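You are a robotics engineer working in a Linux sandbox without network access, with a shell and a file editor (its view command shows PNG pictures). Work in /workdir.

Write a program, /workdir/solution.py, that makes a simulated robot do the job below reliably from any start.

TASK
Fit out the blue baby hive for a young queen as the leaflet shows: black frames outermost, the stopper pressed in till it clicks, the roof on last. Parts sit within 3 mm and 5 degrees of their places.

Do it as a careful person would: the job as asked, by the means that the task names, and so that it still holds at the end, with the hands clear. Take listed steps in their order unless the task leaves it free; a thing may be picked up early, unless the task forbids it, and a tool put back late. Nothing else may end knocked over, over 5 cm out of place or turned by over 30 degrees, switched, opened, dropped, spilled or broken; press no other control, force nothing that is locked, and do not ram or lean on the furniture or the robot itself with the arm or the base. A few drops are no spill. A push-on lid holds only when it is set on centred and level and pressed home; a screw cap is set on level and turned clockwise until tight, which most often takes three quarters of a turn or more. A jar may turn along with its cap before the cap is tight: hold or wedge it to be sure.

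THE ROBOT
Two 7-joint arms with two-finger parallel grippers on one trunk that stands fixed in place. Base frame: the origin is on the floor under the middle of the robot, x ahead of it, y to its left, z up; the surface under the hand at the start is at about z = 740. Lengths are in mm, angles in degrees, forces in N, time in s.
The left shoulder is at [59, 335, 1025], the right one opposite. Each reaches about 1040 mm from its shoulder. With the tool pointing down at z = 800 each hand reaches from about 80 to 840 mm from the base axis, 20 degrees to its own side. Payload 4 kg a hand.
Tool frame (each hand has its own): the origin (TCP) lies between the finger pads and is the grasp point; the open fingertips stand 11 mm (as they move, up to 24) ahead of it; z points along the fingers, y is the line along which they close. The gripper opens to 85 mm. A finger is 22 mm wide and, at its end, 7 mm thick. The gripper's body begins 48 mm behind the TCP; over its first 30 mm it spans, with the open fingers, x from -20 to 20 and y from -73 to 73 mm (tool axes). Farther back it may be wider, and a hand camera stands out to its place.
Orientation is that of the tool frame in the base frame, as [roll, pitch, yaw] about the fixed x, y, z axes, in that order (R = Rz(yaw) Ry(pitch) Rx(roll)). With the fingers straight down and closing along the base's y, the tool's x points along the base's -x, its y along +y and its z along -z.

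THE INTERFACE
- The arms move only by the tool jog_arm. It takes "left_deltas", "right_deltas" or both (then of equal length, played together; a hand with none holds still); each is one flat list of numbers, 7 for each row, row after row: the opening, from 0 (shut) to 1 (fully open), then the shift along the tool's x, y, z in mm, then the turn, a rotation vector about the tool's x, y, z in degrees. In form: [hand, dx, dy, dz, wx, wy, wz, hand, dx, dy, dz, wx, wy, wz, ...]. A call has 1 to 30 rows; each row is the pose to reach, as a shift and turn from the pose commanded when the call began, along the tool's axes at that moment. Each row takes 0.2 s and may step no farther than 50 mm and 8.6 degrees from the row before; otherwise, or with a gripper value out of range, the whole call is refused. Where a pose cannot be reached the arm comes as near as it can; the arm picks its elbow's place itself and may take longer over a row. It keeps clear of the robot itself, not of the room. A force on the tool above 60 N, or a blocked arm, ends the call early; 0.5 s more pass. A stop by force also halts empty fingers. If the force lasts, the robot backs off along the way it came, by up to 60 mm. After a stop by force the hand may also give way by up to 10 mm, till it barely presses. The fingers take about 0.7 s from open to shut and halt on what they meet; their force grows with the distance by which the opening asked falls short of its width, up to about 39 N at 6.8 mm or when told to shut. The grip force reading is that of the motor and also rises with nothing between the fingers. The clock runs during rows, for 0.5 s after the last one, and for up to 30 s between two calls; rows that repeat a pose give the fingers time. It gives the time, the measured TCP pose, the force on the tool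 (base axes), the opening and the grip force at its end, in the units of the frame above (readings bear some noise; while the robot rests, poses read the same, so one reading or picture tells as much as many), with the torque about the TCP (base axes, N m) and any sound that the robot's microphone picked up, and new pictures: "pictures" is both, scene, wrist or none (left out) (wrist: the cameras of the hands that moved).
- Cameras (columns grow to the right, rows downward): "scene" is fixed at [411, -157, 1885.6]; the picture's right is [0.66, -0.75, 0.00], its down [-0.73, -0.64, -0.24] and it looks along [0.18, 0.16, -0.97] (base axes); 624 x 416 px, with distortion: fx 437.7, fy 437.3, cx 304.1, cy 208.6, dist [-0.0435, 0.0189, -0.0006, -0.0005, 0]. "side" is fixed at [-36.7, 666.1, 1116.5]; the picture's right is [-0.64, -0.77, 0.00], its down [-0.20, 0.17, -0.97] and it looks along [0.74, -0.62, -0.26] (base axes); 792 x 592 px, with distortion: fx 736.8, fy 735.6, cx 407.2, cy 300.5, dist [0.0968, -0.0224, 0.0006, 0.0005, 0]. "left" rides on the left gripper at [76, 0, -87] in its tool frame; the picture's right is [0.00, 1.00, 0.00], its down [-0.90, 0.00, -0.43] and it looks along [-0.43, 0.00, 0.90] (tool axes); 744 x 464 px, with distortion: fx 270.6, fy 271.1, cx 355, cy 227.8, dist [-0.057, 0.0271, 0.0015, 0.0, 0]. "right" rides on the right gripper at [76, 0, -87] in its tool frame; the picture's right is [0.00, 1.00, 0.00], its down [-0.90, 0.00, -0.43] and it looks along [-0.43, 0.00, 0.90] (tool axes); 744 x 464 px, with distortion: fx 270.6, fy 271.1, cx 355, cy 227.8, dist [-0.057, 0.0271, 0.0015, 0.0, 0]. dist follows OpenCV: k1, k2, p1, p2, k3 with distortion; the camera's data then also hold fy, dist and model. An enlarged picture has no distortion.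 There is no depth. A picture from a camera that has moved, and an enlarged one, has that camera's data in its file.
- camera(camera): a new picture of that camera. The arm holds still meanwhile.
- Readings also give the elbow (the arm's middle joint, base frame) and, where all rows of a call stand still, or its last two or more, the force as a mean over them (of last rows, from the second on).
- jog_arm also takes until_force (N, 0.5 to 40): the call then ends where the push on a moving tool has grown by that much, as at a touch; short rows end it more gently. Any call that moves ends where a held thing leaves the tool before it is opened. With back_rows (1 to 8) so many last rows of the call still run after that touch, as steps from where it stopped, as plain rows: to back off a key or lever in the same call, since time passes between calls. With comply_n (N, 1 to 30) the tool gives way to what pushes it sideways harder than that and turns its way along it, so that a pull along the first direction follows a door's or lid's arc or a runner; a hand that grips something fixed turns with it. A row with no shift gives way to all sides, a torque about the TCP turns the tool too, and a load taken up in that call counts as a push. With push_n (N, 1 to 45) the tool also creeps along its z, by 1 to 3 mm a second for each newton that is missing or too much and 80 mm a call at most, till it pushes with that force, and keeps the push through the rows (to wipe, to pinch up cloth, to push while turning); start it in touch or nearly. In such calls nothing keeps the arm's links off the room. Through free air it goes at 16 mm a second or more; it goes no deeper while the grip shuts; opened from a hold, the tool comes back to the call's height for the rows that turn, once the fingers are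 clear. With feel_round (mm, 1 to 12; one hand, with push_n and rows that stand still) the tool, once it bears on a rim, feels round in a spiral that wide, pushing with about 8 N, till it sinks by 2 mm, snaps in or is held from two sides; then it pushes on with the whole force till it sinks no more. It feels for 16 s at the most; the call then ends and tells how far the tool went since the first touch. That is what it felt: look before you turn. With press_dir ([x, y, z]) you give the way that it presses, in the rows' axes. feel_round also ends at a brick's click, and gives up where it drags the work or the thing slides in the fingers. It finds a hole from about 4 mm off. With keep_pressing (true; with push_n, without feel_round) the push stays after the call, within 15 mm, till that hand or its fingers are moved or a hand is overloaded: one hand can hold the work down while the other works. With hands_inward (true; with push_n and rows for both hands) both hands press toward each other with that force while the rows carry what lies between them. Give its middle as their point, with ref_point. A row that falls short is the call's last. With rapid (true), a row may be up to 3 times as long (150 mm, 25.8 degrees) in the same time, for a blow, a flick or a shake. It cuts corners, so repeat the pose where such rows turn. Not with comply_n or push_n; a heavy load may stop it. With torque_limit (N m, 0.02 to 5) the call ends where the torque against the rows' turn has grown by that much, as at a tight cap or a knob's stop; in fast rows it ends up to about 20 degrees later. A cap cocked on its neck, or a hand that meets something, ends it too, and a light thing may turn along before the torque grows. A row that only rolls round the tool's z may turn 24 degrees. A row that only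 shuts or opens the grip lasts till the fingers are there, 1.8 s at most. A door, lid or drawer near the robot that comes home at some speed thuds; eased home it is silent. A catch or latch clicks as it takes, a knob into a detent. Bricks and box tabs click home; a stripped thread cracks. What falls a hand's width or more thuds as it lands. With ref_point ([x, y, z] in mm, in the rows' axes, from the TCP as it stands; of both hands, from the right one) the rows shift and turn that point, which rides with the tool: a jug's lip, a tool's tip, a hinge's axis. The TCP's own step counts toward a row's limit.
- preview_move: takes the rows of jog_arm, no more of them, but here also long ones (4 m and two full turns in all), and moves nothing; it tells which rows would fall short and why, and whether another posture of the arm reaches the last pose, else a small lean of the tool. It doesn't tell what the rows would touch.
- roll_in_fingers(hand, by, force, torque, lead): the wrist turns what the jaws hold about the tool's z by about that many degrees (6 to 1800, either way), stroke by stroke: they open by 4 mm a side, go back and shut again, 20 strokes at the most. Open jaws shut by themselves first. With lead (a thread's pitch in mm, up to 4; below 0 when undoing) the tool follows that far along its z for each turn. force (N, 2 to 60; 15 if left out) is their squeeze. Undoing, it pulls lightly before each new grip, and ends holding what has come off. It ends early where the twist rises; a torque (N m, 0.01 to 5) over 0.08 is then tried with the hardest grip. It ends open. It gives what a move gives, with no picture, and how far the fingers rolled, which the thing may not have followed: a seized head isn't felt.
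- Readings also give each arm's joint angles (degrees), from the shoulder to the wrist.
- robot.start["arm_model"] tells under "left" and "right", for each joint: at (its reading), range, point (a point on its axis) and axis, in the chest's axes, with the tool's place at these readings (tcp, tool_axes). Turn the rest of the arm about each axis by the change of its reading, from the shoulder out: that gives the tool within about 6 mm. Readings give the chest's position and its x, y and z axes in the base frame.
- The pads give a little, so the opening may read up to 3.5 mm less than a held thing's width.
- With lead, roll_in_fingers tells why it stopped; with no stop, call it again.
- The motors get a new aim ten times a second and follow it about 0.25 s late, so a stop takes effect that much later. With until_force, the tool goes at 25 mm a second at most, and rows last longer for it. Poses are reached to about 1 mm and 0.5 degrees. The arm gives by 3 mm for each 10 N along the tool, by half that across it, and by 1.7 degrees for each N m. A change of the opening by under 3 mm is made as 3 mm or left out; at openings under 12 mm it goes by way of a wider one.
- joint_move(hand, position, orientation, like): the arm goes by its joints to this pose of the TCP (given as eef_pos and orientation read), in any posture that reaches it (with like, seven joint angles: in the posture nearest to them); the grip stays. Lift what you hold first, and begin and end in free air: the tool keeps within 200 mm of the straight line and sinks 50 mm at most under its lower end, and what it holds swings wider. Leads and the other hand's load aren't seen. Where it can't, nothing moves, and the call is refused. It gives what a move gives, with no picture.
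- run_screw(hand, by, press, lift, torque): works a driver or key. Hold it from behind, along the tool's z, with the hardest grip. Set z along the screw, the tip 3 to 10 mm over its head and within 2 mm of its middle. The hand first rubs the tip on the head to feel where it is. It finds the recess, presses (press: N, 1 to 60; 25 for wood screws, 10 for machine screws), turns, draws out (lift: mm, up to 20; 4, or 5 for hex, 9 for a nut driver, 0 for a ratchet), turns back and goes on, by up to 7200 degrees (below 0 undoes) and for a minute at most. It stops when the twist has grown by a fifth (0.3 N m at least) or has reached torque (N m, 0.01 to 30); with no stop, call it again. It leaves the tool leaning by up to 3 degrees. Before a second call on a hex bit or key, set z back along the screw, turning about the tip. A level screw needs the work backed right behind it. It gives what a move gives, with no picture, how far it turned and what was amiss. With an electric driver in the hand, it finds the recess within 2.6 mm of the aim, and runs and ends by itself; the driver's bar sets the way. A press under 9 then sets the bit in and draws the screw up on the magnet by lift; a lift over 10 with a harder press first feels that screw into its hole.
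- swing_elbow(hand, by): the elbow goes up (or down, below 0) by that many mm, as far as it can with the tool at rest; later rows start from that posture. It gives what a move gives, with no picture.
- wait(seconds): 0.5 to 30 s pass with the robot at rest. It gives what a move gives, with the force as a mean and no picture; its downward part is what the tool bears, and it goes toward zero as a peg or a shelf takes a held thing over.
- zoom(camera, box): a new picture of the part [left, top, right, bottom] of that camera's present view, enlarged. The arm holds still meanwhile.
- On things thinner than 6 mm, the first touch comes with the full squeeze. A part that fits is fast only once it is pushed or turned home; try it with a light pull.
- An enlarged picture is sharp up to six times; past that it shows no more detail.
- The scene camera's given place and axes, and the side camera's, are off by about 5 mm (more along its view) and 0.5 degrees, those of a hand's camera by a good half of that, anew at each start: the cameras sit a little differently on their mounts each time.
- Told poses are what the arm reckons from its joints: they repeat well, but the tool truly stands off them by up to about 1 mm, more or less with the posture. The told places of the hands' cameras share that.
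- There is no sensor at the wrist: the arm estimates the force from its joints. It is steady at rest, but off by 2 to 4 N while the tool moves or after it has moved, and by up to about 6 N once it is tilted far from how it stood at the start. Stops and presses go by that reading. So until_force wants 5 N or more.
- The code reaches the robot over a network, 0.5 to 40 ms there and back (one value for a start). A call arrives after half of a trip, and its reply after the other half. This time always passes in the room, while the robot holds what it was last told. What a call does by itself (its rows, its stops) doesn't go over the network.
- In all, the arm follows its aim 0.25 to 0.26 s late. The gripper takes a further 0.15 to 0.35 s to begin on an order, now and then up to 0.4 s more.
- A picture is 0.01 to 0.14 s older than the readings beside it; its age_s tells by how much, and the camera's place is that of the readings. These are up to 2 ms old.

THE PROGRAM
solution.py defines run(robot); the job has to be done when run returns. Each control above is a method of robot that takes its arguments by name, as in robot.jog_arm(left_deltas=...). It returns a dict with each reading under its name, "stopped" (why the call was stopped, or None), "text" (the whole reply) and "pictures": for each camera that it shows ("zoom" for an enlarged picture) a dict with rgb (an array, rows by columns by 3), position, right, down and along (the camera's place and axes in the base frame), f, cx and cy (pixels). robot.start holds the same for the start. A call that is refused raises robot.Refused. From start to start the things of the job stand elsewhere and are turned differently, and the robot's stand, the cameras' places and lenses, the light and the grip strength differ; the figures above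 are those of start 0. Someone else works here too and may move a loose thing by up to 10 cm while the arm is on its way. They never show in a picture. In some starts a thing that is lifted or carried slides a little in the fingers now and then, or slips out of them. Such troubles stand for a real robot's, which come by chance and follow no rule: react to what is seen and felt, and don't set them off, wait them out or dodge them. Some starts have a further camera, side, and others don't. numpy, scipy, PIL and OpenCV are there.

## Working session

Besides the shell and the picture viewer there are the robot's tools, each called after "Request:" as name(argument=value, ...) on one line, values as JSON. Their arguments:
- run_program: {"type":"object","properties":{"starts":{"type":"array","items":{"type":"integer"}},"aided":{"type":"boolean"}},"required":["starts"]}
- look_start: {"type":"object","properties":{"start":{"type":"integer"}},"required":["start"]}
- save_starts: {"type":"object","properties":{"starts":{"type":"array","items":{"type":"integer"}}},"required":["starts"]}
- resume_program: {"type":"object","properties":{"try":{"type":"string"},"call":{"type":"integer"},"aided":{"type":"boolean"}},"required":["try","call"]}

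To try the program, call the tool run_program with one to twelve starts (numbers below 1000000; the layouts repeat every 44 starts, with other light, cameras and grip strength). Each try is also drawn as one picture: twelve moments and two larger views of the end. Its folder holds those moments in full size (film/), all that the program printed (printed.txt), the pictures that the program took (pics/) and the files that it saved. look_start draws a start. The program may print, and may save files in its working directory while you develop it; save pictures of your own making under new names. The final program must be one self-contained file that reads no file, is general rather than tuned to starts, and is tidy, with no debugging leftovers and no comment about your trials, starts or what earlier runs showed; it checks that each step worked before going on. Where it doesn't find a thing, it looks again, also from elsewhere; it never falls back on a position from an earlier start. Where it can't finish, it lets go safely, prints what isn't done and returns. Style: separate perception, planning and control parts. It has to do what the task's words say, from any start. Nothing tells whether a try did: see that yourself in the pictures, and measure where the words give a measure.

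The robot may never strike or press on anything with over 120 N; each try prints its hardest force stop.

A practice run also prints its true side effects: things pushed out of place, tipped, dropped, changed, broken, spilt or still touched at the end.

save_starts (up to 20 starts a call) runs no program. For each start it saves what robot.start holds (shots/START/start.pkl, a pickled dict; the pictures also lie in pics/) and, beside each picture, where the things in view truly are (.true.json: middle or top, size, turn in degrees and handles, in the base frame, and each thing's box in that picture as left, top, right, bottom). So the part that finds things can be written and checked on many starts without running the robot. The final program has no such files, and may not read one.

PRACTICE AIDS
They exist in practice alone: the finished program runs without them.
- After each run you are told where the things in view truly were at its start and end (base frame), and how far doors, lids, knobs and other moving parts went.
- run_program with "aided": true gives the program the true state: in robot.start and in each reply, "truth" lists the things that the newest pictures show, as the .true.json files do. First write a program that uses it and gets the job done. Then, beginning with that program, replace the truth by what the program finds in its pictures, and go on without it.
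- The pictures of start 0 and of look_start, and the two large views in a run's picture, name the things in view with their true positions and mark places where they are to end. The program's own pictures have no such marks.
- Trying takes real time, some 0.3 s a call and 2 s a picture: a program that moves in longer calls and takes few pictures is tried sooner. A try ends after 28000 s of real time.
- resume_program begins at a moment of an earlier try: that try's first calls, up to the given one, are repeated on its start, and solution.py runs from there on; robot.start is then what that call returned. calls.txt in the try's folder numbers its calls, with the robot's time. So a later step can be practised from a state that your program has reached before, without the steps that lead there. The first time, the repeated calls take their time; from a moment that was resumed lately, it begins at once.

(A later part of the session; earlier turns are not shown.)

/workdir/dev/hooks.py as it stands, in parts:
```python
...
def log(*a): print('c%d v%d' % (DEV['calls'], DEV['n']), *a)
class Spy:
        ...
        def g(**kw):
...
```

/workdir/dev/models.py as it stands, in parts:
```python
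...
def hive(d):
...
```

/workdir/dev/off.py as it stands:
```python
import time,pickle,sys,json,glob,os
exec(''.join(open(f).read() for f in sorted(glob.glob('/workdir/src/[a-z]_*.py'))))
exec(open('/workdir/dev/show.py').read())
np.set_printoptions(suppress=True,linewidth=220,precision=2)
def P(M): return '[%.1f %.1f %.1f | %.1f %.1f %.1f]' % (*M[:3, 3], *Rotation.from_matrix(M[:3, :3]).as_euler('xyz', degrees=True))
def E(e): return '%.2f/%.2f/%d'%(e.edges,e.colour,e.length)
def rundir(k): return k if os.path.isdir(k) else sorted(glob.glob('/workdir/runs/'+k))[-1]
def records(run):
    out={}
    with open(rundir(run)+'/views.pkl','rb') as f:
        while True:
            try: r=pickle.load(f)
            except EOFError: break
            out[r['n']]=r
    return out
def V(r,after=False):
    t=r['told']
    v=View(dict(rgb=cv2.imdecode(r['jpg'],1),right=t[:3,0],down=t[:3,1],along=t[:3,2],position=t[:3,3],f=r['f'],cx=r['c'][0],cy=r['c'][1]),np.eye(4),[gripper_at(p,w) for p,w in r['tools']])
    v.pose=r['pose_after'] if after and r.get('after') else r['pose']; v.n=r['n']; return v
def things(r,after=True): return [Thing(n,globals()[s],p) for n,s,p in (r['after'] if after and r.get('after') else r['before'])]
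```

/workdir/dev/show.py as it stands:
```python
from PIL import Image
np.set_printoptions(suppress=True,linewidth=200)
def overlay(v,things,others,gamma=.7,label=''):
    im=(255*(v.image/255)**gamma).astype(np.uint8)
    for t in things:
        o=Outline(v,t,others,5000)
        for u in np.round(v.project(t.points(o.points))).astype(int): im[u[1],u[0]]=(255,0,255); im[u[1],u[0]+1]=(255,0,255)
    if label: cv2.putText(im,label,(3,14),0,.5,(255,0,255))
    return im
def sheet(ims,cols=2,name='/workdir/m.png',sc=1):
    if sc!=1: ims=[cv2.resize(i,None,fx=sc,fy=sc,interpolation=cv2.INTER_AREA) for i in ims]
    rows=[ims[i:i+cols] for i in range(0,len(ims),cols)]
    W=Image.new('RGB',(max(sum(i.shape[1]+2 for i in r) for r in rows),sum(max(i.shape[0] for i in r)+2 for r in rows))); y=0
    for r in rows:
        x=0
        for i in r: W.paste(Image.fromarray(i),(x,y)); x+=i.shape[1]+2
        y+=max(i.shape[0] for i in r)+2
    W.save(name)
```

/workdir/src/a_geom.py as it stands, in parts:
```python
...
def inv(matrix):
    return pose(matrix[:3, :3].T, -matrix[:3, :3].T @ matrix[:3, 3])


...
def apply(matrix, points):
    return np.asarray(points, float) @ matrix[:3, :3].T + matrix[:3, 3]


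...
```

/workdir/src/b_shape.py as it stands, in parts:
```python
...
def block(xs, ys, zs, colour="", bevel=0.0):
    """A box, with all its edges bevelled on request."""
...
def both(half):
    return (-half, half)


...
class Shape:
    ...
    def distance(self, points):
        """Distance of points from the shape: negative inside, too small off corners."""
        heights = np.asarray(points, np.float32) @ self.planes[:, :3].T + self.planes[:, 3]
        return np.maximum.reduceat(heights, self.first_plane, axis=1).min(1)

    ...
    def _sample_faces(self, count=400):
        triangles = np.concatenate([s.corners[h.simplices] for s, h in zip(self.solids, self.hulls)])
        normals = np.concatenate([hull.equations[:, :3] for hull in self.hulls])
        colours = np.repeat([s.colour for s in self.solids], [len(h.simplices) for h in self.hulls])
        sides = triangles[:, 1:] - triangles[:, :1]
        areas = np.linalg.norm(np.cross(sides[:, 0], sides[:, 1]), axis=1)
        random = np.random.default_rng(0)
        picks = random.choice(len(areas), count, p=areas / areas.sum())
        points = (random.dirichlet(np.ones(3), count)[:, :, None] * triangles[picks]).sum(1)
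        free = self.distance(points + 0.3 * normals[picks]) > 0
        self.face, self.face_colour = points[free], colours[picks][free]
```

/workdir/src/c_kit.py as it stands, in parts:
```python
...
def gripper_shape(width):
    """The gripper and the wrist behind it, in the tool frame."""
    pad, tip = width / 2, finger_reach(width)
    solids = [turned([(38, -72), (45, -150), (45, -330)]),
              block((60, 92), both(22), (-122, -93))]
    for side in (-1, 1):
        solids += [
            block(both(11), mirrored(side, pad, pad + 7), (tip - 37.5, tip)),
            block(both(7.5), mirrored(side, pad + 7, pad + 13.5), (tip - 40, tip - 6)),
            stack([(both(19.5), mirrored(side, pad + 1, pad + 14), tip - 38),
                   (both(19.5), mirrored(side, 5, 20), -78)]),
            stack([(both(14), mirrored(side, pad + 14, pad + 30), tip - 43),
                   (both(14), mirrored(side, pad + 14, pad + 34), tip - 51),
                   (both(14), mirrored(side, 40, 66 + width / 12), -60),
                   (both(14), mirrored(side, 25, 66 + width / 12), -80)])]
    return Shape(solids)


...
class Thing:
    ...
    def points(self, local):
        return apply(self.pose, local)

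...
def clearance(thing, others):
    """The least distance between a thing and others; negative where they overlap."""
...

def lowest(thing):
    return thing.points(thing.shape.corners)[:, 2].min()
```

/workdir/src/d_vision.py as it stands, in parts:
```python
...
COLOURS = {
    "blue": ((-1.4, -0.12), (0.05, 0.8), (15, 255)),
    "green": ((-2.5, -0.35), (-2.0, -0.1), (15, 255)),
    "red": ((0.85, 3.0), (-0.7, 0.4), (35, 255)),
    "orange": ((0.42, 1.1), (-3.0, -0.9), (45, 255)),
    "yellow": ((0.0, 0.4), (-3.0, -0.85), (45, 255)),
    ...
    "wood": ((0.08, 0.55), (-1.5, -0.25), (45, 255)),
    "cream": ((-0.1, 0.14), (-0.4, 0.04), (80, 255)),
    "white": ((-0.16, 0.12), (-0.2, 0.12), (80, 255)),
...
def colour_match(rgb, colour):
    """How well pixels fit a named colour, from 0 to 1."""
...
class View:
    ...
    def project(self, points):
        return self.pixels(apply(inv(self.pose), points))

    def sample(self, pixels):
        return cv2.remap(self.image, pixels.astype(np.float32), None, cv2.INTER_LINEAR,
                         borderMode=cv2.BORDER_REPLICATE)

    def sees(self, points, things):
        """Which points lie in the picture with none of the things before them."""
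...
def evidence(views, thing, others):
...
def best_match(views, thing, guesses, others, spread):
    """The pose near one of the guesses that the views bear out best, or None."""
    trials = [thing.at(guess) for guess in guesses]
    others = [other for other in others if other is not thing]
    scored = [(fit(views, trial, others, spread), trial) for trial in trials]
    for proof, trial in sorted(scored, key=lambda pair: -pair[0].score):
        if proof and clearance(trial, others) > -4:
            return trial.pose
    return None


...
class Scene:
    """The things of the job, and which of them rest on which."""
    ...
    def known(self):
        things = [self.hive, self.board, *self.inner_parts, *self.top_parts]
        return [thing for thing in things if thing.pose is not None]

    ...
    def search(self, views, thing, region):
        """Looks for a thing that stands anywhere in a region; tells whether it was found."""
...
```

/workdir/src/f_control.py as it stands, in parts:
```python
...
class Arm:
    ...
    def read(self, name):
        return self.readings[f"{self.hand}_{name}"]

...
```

View /workdir/m.png

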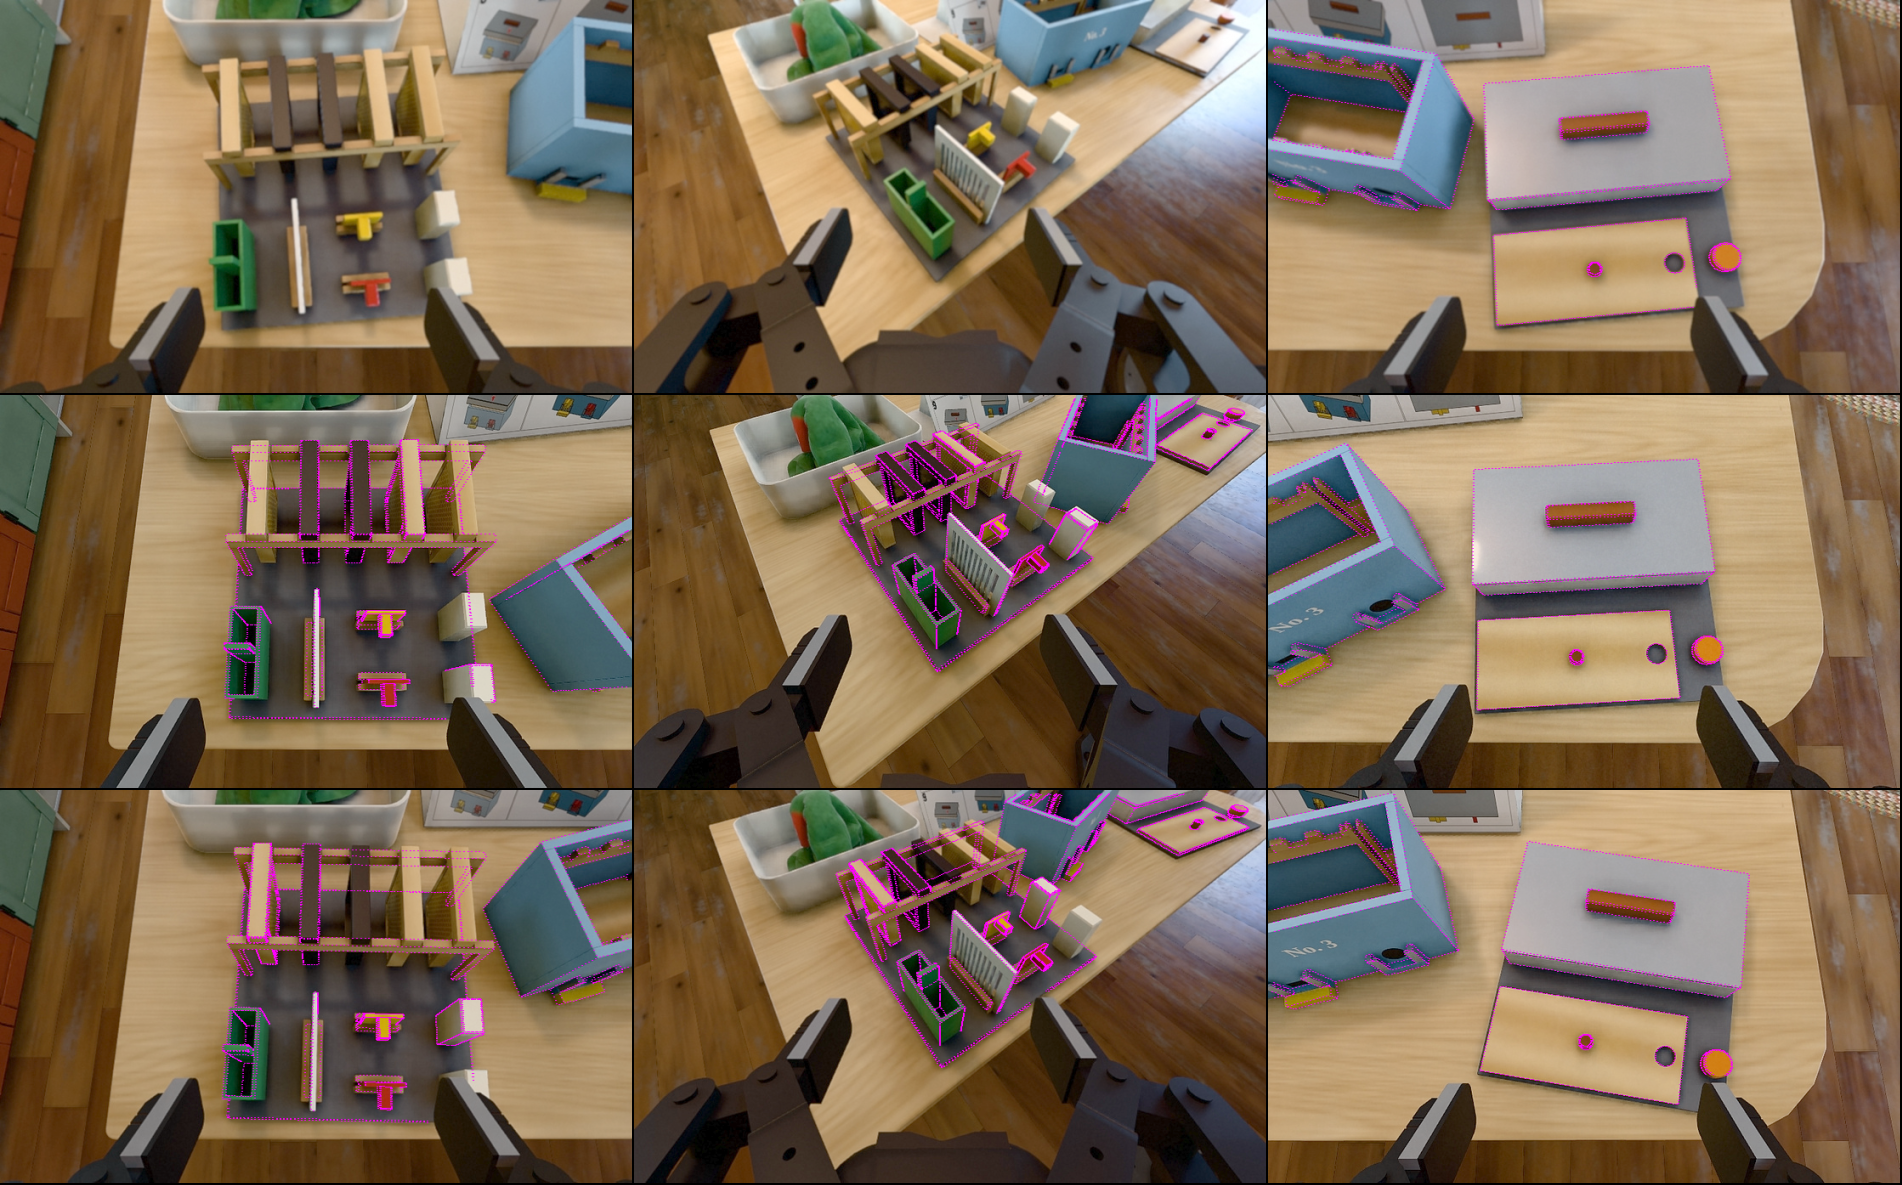

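```bash
cd /workdir; for s in 0 2 7 9 13 15; do echo $s; grep -v '^   \.' runs/008_start$s/printed.txt | head -10 | cut -c1-170; done
```

```text
0
True [754.2 -50.0 736.2 | -0.3 0.3 -99.6] 3.016309519
c6 v2 [754.4 -50.9 735.3 | -0.1 -0.0 -99.7] Evidence(edges=np.float64(0.7785169121495823), colour=0.9498957991600037, length=5012.0)
c9 v3 [754.7 -53.3 737.3 | -0.0 -0.1 -99.6] Evidence(edges=np.float64(0.8055875061397132), colour=0.9153443574905396, length=4592.0)
c12 v4 [754.3 -50.8 735.4 | -0.1 -0.0 -99.7] Evidence(edges=np.float64(0.799048198496492), colour=0.8362354636192322, length=4144.0)
c15 v5 [755.2 -47.9 735.9 | -0.3 0.1 -99.6] Evidence(edges=np.float64(0.7691182426445767), colour=0.9560049772262573, length=4476.0)
c15 v5 mount [ 0.7   1.74 -4.91  0.07 -0.   -0.16] [751.8 -50.5 739.8 | -0.0 -0.0 -99.5]
[ 0.27 -0.15 -0.31 -0.01 -0.07 -0.06]
[ 0.11 -0.02  0.72  0.02 -0.14  0.05]
[ 0.15  0.3   0.21 -0.04 -0.01 -0.05]
[-0.43 -0.27 -0.98 -0.14  0.09  0.06]
2
True [693.7 -42.8 733.8 | -0.2 0.6 -99.1] 2.958503729
c6 v2 [693.9 -43.8 732.3 | -0.0 0.2 -99.2] Evidence(edges=np.float64(0.8707232581553489), colour=0.9000611305236816, length=4536.0)
c9 v3 [698.2 -47.3 732.1 | 0.1 0.3 -99.2] Evidence(edges=np.float64(0.840231568611784), colour=0.8125602006912231, length=4636.0)
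c12 v4 [692.6 -43.9 732.5 | -0.1 0.3 -99.3] Evidence(edges=np.float64(0.895973336279792), colour=0.8351467251777649, length=4068.0)
c15 v5 [693.6 -43.5 733.4 | -0.1 0.1 -99.1] Evidence(edges=np.float64(0.8209356198286015), colour=0.9764705896377563, length=4536.0)
c15 v5 mount [ 3.09 -1.96 -7.13  0.12  0.23 -0.04] [692.9 -48.5 740.0 | 0.0 0.0 -99.3]
[ 0.05 -0.06  0.08  0.03  0.01  0.01]
[-0.09  0.41 -0.56  0.05  0.05 -0.03]
[ 0.07 -0.38 -0.06 -0.09  0.01 -0.01]
[-0.04  0.13  0.54  0.08 -0.04  0.03]
7
True [732.3 -9.2 739.1 | 0.1 0.2 -66.0] 2.8772569490000004
c6 v2 [732.0 -9.4 739.1 | 0.1 0.3 -66.0] Evidence(edges=np.float64(0.8721977888030052), colour=0.938381552696228, length=4628.0)
c9 v3 [734.6 -11.2 739.3 | 0.2 0.1 -65.9] Evidence(edges=np.float64(0.8601925530993703), colour=0.8282091617584229, length=4124.0)
c12 v4 [732.0 -10.0 739.4 | 0.2 0.3 -66.1] Evidence(edges=np.float64(0.8463116787414908), colour=0.8260105848312378, length=4844.0)
c17 v5 [729.4 -9.8 739.2 | -0.1 0.2 -65.9] Evidence(edges=np.float64(0.8192129823571084), colour=0.9421188235282898, length=4572.0)
c17 v5 mount [ 2.41 -0.02 -0.61  0.08  0.28 -0.01] [731.0 -13.8 740.0 | -0.0 0.0 -66.1]
[ 0.12  0.02 -0.1  -0.02  0.01  0.01]
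[-0.03  0.14  0.05  0.02 -0.01  0.05]
[ 0.04 -0.09  0.07  0.02  0.04 -0.03]
[-0.15 -0.08 -0.05 -0.01 -0.03 -0.03]
9
True [741.9 -25.1 739.1 | -0.3 -0.0 -106.9] 2.827596869
c6 v2 [741.6 -25.5 739.0 | -0.2 -0.1 -106.9] Evidence(edges=np.float64(0.8225289993143814), colour=0.9492363333702087, length=5120.0)
c9 v3 [745.1 -25.0 738.9 | -0.2 0.2 -106.8] Evidence(edges=np.float64(0.8116054865017823), colour=0.9341482520103455, length=4616.0)
c12 v4 [742.1 -25.4 740.0 | -0.4 -0.1 -106.9] Evidence(edges=np.float64(0.8776875641766391), colour=0.9049187898635864, length=3992.0)
c15 v5 [740.6 -26.6 738.2 | -0.3 -0.1 -106.8] Evidence(edges=np.float64(0.7992509782712796), colour=0.9571493864059448, length=4580.0)
c15 v5 mount [ 2.87 -1.26  0.11  0.25 -0.01 -0.1 ] [743.9 -28.8 740.1 | -0.0 -0.0 -106.8]
[ 0.22 -0.04 -0.02  0.02 -0.09 -0.05]
[-0.12  0.27  0.26  0.03  0.01  0.03]
[ 0.28 -0.22  0.17 -0.12 -0.09 -0.03]
[-0.27 -0.1  -0.42 -0.03  0.05  0.05]
13
True [675.0 -18.8 744.9 | 0.1 -0.2 -61.1] 3.005050309
c6 v2 [674.2 -18.8 745.6 | -0.1 0.0 -61.1] Evidence(edges=np.float64(0.8728245870158798), colour=0.9080743789672852, length=4480.0)
c9 v3 [673.1 -13.8 744.4 | -0.1 0.0 -61.1] Evidence(edges=np.float64(0.8650272042909878), colour=0.7903774380683899, length=4704.0)
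c12 v4 [675.8 -18.0 746.4 | -0.1 -0.0 -61.1] Evidence(edges=np.float64(0.877919825456367), colour=0.8509673476219177, length=4736.0)
c15 v5 [675.9 -21.8 743.8 | 0.1 -0.1 -61.2] Evidence(edges=np.float64(0.8239498803393092), colour=0.9523822069168091, length=4544.0)
c15 v5 mount [-3.19 -2.03  6.59  0.02 -0.13 -0.  ] [679.8 -15.9 740.1 | 0.0 0.0 -61.0]
[-0.11 -0.21  0.02  0.01  0.07  0.03]
[ 0.03 -0.18  0.18 -0.02 -0.02 -0.02]
[-0.3   0.45  0.07  0.03  0.03  0.01]
[ 0.31  0.12 -0.2   0.11  0.   -0.03]
15
True [763.4 -28.6 741.7 | 0.1 -0.2 -74.6] 2.881893159
c6 v2 [763.0 -28.7 741.9 | 0.0 -0.2 -74.6] Evidence(edges=np.float64(0.8511250728858419), colour=0.9150176644325256, length=4788.0)
c9 v3 [760.7 -28.7 742.2 | -0.1 -0.1 -74.6] Evidence(edges=np.float64(0.8499699643194945), colour=0.744156002998352, length=4072.0)
c12 v4 [762.7 -28.3 741.9 | -0.1 -0.1 -74.5] Evidence(edges=np.float64(0.8473842637356048), colour=0.8621072769165039, length=4584.0)
c17 v5 [762.8 -27.9 742.4 | 0.1 -0.1 -74.6] Evidence(edges=np.float64(0.8114422643678493), colour=0.9523432850837708, length=4528.0)
c17 v5 mount [-0.6   1.6   1.23 -0.08 -0.12  0.05] [761.5 -26.8 740.1 | -0.0 0.0 -74.6]
[ 0.06  0.32 -0.23  0.04 -0.03 -0.03]
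[ 0.12 -0.26 -0.06  0.01  0.01  0.02]
[-0.33 -0.04  0.27 -0.09  0.02  0.02]
[ 0.12 -0.03  0.11  0.03 -0.   -0.01]
```

```bash
cd /workdir; python3 - <<'E'
s=open('src/c_kit.py').read()
s=s.replace("block((60, 92), both(22), (-122, -93))","block((60, 100), both(22), (-135, -104))")
s=s.replace('''def lowest(thing):''','''def overlaps(thing, others):
    """Whether a good part of a thing lies within another one."""
    core = thing.points(thing.shape.core)
    return any((other.shape.distance(apply(inv(other.pose), core)) < 0).mean() > 0.2
               for other in others)


def lowest(thing):''')
open('src/c_kit.py','w').write(s)
s=open('src/b_shape.py').read()
s=s.replace('''        self.face, self.face_colour = points[free], colours[picks][free]''','''        self.face, self.face_colour = points[free], colours[picks][free]
        self.core = (points - 1.5 * normals[picks])[free]''')
open('src/b_shape.py','w').write(s)
s=open('src/d_vision.py').read()
s=s.replace("if proof and clearance(trial, others) > -4:","if proof and not overlaps(trial, others):")
s=s.replace('''    "cream": ((-0.1, 0.14), (-0.4, 0.04), (80, 255)),''','''    "cream": ((-0.1, 0.2), (-0.6, 0.04), (60, 255)),''')
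open('src/d_vision.py','w').write(s)
E
cat > dev/t3.py <<'E'
exec(open('/workdir/dev/off.py').read())
ims=[]; C={}
for run in sorted(glob.glob('/workdir/runs/008_*')):
    R=records(run); sc=Scene(); sc.hive.pose=things(R[14])[0].pose; print(run)
    vl=[V(R[n]) for n in (6,7,8)]; vr=[V(R[n]) for n in (14,15,16)]
    for th in [sc.board]+sc.inner_parts+sc.top_parts:
        t=time.time(); top=th in sc.top_parts; vs=(vr if top else vl)[:2]
        reg=((500,900),(-600,-150)) if top else ((500,860),(100,520))
        ok=sc.search(vs,th,reg)
        if not ok or th in sc.fondants+[sc.roof]: print('  ',th.name,ok and P(th.pose),ok and E(evidence(vs,th,sc.known())),'%.1f'%(time.time()-t))
    for th in sc.known():
        for v in (vr if th in sc.top_parts else vl):
            pts=th.points(th.shape.face); seen=v.sees(pts,sc.known())
            for c in set(th.shape.face_colour[seen])-{''}:
                C.setdefault((th.name,c),[]).append(v.sample(v.project(pts[seen&(th.shape.face_colour==c)])[None])[0])
    pickle.dump([(t.name,t.pose) for t in sc.known()],open(run+'/found.pkl','wb'))
for (n,c),l in C.items():
    rgb=np.concatenate(l); g=np.log(rgb+8); q=(5,15,50,85,95)
    print(n,c,np.percentile(g[:,0]-g[:,1],q),np.percentile(g[:,2]-g[:,1],q),np.percentile(rgb.max(1),q).round(),'%.2f'%colour_match(rgb,c).mean(),COLOURS[c])
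E
python3 dev/t3.py
```

```text
/workdir/runs/008_start0
   fondant block [644.1 196.3 751.1 | -0.7 1.1 94.2] 0.70/0.87/922 0.7
   fondant block False False 0.5
   roof [750.2 -352.5 748.0 | -0.0 -0.2 95.4] 0.73/0.97/4048 3.5
/workdir/runs/008_start13
   fondant block [638.8 182.4 749.1 | -0.4 0.7 90.2] 0.79/0.78/922 0.6
   fondant block [820.2 404.7 740.6 | 1.3 -0.4 91.5] 0.62/0.55/182 0.5
   roof [756.2 -337.9 746.9 | -0.0 -0.4 93.5] 0.73/0.97/4052 3.2
/workdir/runs/008_start15
   fondant block [623.3 179.1 749.6 | -0.2 0.7 88.5] 0.72/0.71/922 0.6
   fondant block False False 0.5
   roof [762.3 -380.4 747.0 | -0.1 -0.1 80.4] 0.85/0.97/4108 3.5
/workdir/runs/008_start2
   fondant block [567.7 174.1 747.8 | -0.2 0.8 90.7] 0.85/0.97/758 0.7
   fondant block [637.8 175.0 747.6 | -0.3 0.7 90.5] 0.79/0.87/922 0.7
   roof [769.9 -401.5 747.2 | -0.5 -0.4 80.8] 0.81/0.97/4136 3.4
/workdir/runs/008_start7
   fondant block [628.2 196.9 749.3 | -0.2 0.6 89.3] 0.75/0.83/922 0.6
   fondant block False False 0.5
   roof [763.2 -366.2 747.4 | -0.2 -0.2 87.6] 0.78/0.98/4052 3.1
/workdir/runs/008_start9
   fondant block [572.5 176.4 748.5 | 0.0 0.3 86.8] 0.85/0.95/788 0.6
   fondant block [642.2 173.6 749.1 | -0.1 0.7 87.6] 0.74/0.86/902 0.6
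   roof [744.9 -349.1 747.6 | 0.1 -0.1 88.9] 0.83/0.98/4136 3.1
hive yellow [0.2  0.2  0.23 0.35 0.41] [-2.02 -1.87 -1.4  -1.08 -0.97] [ 31.  45.  58.  98. 112.] 0.94 ((0.0, 0.4), (-3.0, -0.85), (45, 255))
hive blue [-0.7  -0.52 -0.37 -0.16  0.17] [-0.38 -0.08  0.13  0.2   0.27] [ 33.  46.  82. 124. 171.] 0.80 ((-1.4, -0.12), (0.05, 0.8), (15, 255))
comb board wood [0.18 0.22 0.3  0.36 0.4 ] [-1.22 -0.94 -0.61 -0.43 -0.32] [ 52.  66. 104. 143. 162.] 0.96 ((0.08, 0.55), (-1.5, -0.25), (45, 255))
comb board black [-0.03  0.03  0.13  0.24  0.32] [-0.62 -0.37 -0.07  0.05  0.11] [17. 29. 46. 67. 86.] 0.80 ((-0.3, 0.35), (-0.25, 0.45), (0, 115))
black frame black [-0.03  0.06  0.27  0.4   0.47] [-0.66 -0.41 -0.15  0.    0.09] [ 1.  4. 29. 51. 68.] 0.71 ((-0.3, 0.35), (-0.25, 0.45), (0, 115))
comb frame wood [0.17 0.19 0.24 0.32 0.37] [-1.33 -1.06 -0.53 -0.36 -0.3 ] [ 41.  65. 117. 202. 222.] 0.97 ((0.08, 0.55), (-1.5, -0.25), (45, 255))
queen excluder white [-0.07 -0.05  0.01  0.09  0.22] [-0.48 -0.21 -0.08  0.01  0.03] [ 45.  65. 119. 169. 199.] 0.82 ((-0.16, 0.12), (-0.2, 0.12), (80, 255))
feeder green [-1.74 -1.56 -0.98 -0.32 -0.13] [-1.24 -1.08 -0.69 -0.51 -0.39] [ 9. 20. 52. 81. 93.] 0.86 ((-2.5, -0.35), (-2.0, -0.1), (15, 255))
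fondant block cream [0.02 0.04 0.09 0.17 0.21] [-0.78 -0.62 -0.24 -0.1  -0.08] [ 49.  60.  93. 202. 229.] 0.88 ((-0.1, 0.2), (-0.6, 0.04), (60, 255))
entrance slide yellow [0.17 0.2  0.24 0.28 0.33] [-2.52 -2.33 -1.85 -1.16 -0.85] [ 70.  86. 117. 191. 216.] 0.97 ((0.0, 0.4), (-3.0, -0.85), (45, 255))
vent slide red [0.6  0.8  1.16 1.49 1.64] [-1.09 -0.92 -0.63 -0.3  -0.11] [ 61.  72. 104. 144. 163.] 0.61 ((0.85, 3.0), (-0.7, 0.4), (35, 255))
roof brown [0.25 0.39 0.65 0.71 0.75] [-1.32 -1.21 -0.96 -0.18 -0.02] [ 42.  53.  83. 129. 139.] 0.61 ((0.35, 1.2), (-1.0, -0.05), (20, 220))
roof grey [-0.05 -0.04 -0.01  0.03  0.07] [-0.11 -0.06  0.01  0.06  0.07] [ 67.  81. 140. 163. 178.] 1.00 ((-0.14, 0.16), (-0.16, 0.16), (55, 255))
inner cover wood [0.15 0.17 0.21 0.25 0.28] [-0.6  -0.53 -0.41 -0.34 -0.31] [103. 156. 181. 201. 211.] 0.98 ((0.08, 0.55), (-1.5, -0.25), (45, 255))
inner cover brown [0.29 0.33 0.52 0.72 0.79] [-1.41 -1.25 -0.9  -0.59 -0.45] [ 55.  63.  87. 110. 126.] 0.63 ((0.35, 1.2), (-1.0, -0.05), (20, 220))
stopper orange [0.44 0.52 0.62 0.67 0.75] [-1.95 -1.83 -1.41 -0.6  -0.35] [ 58.  74. 167. 197. 209.] 0.76 ((0.42, 1.1), (-3.0, -0.9), (45, 255))
```

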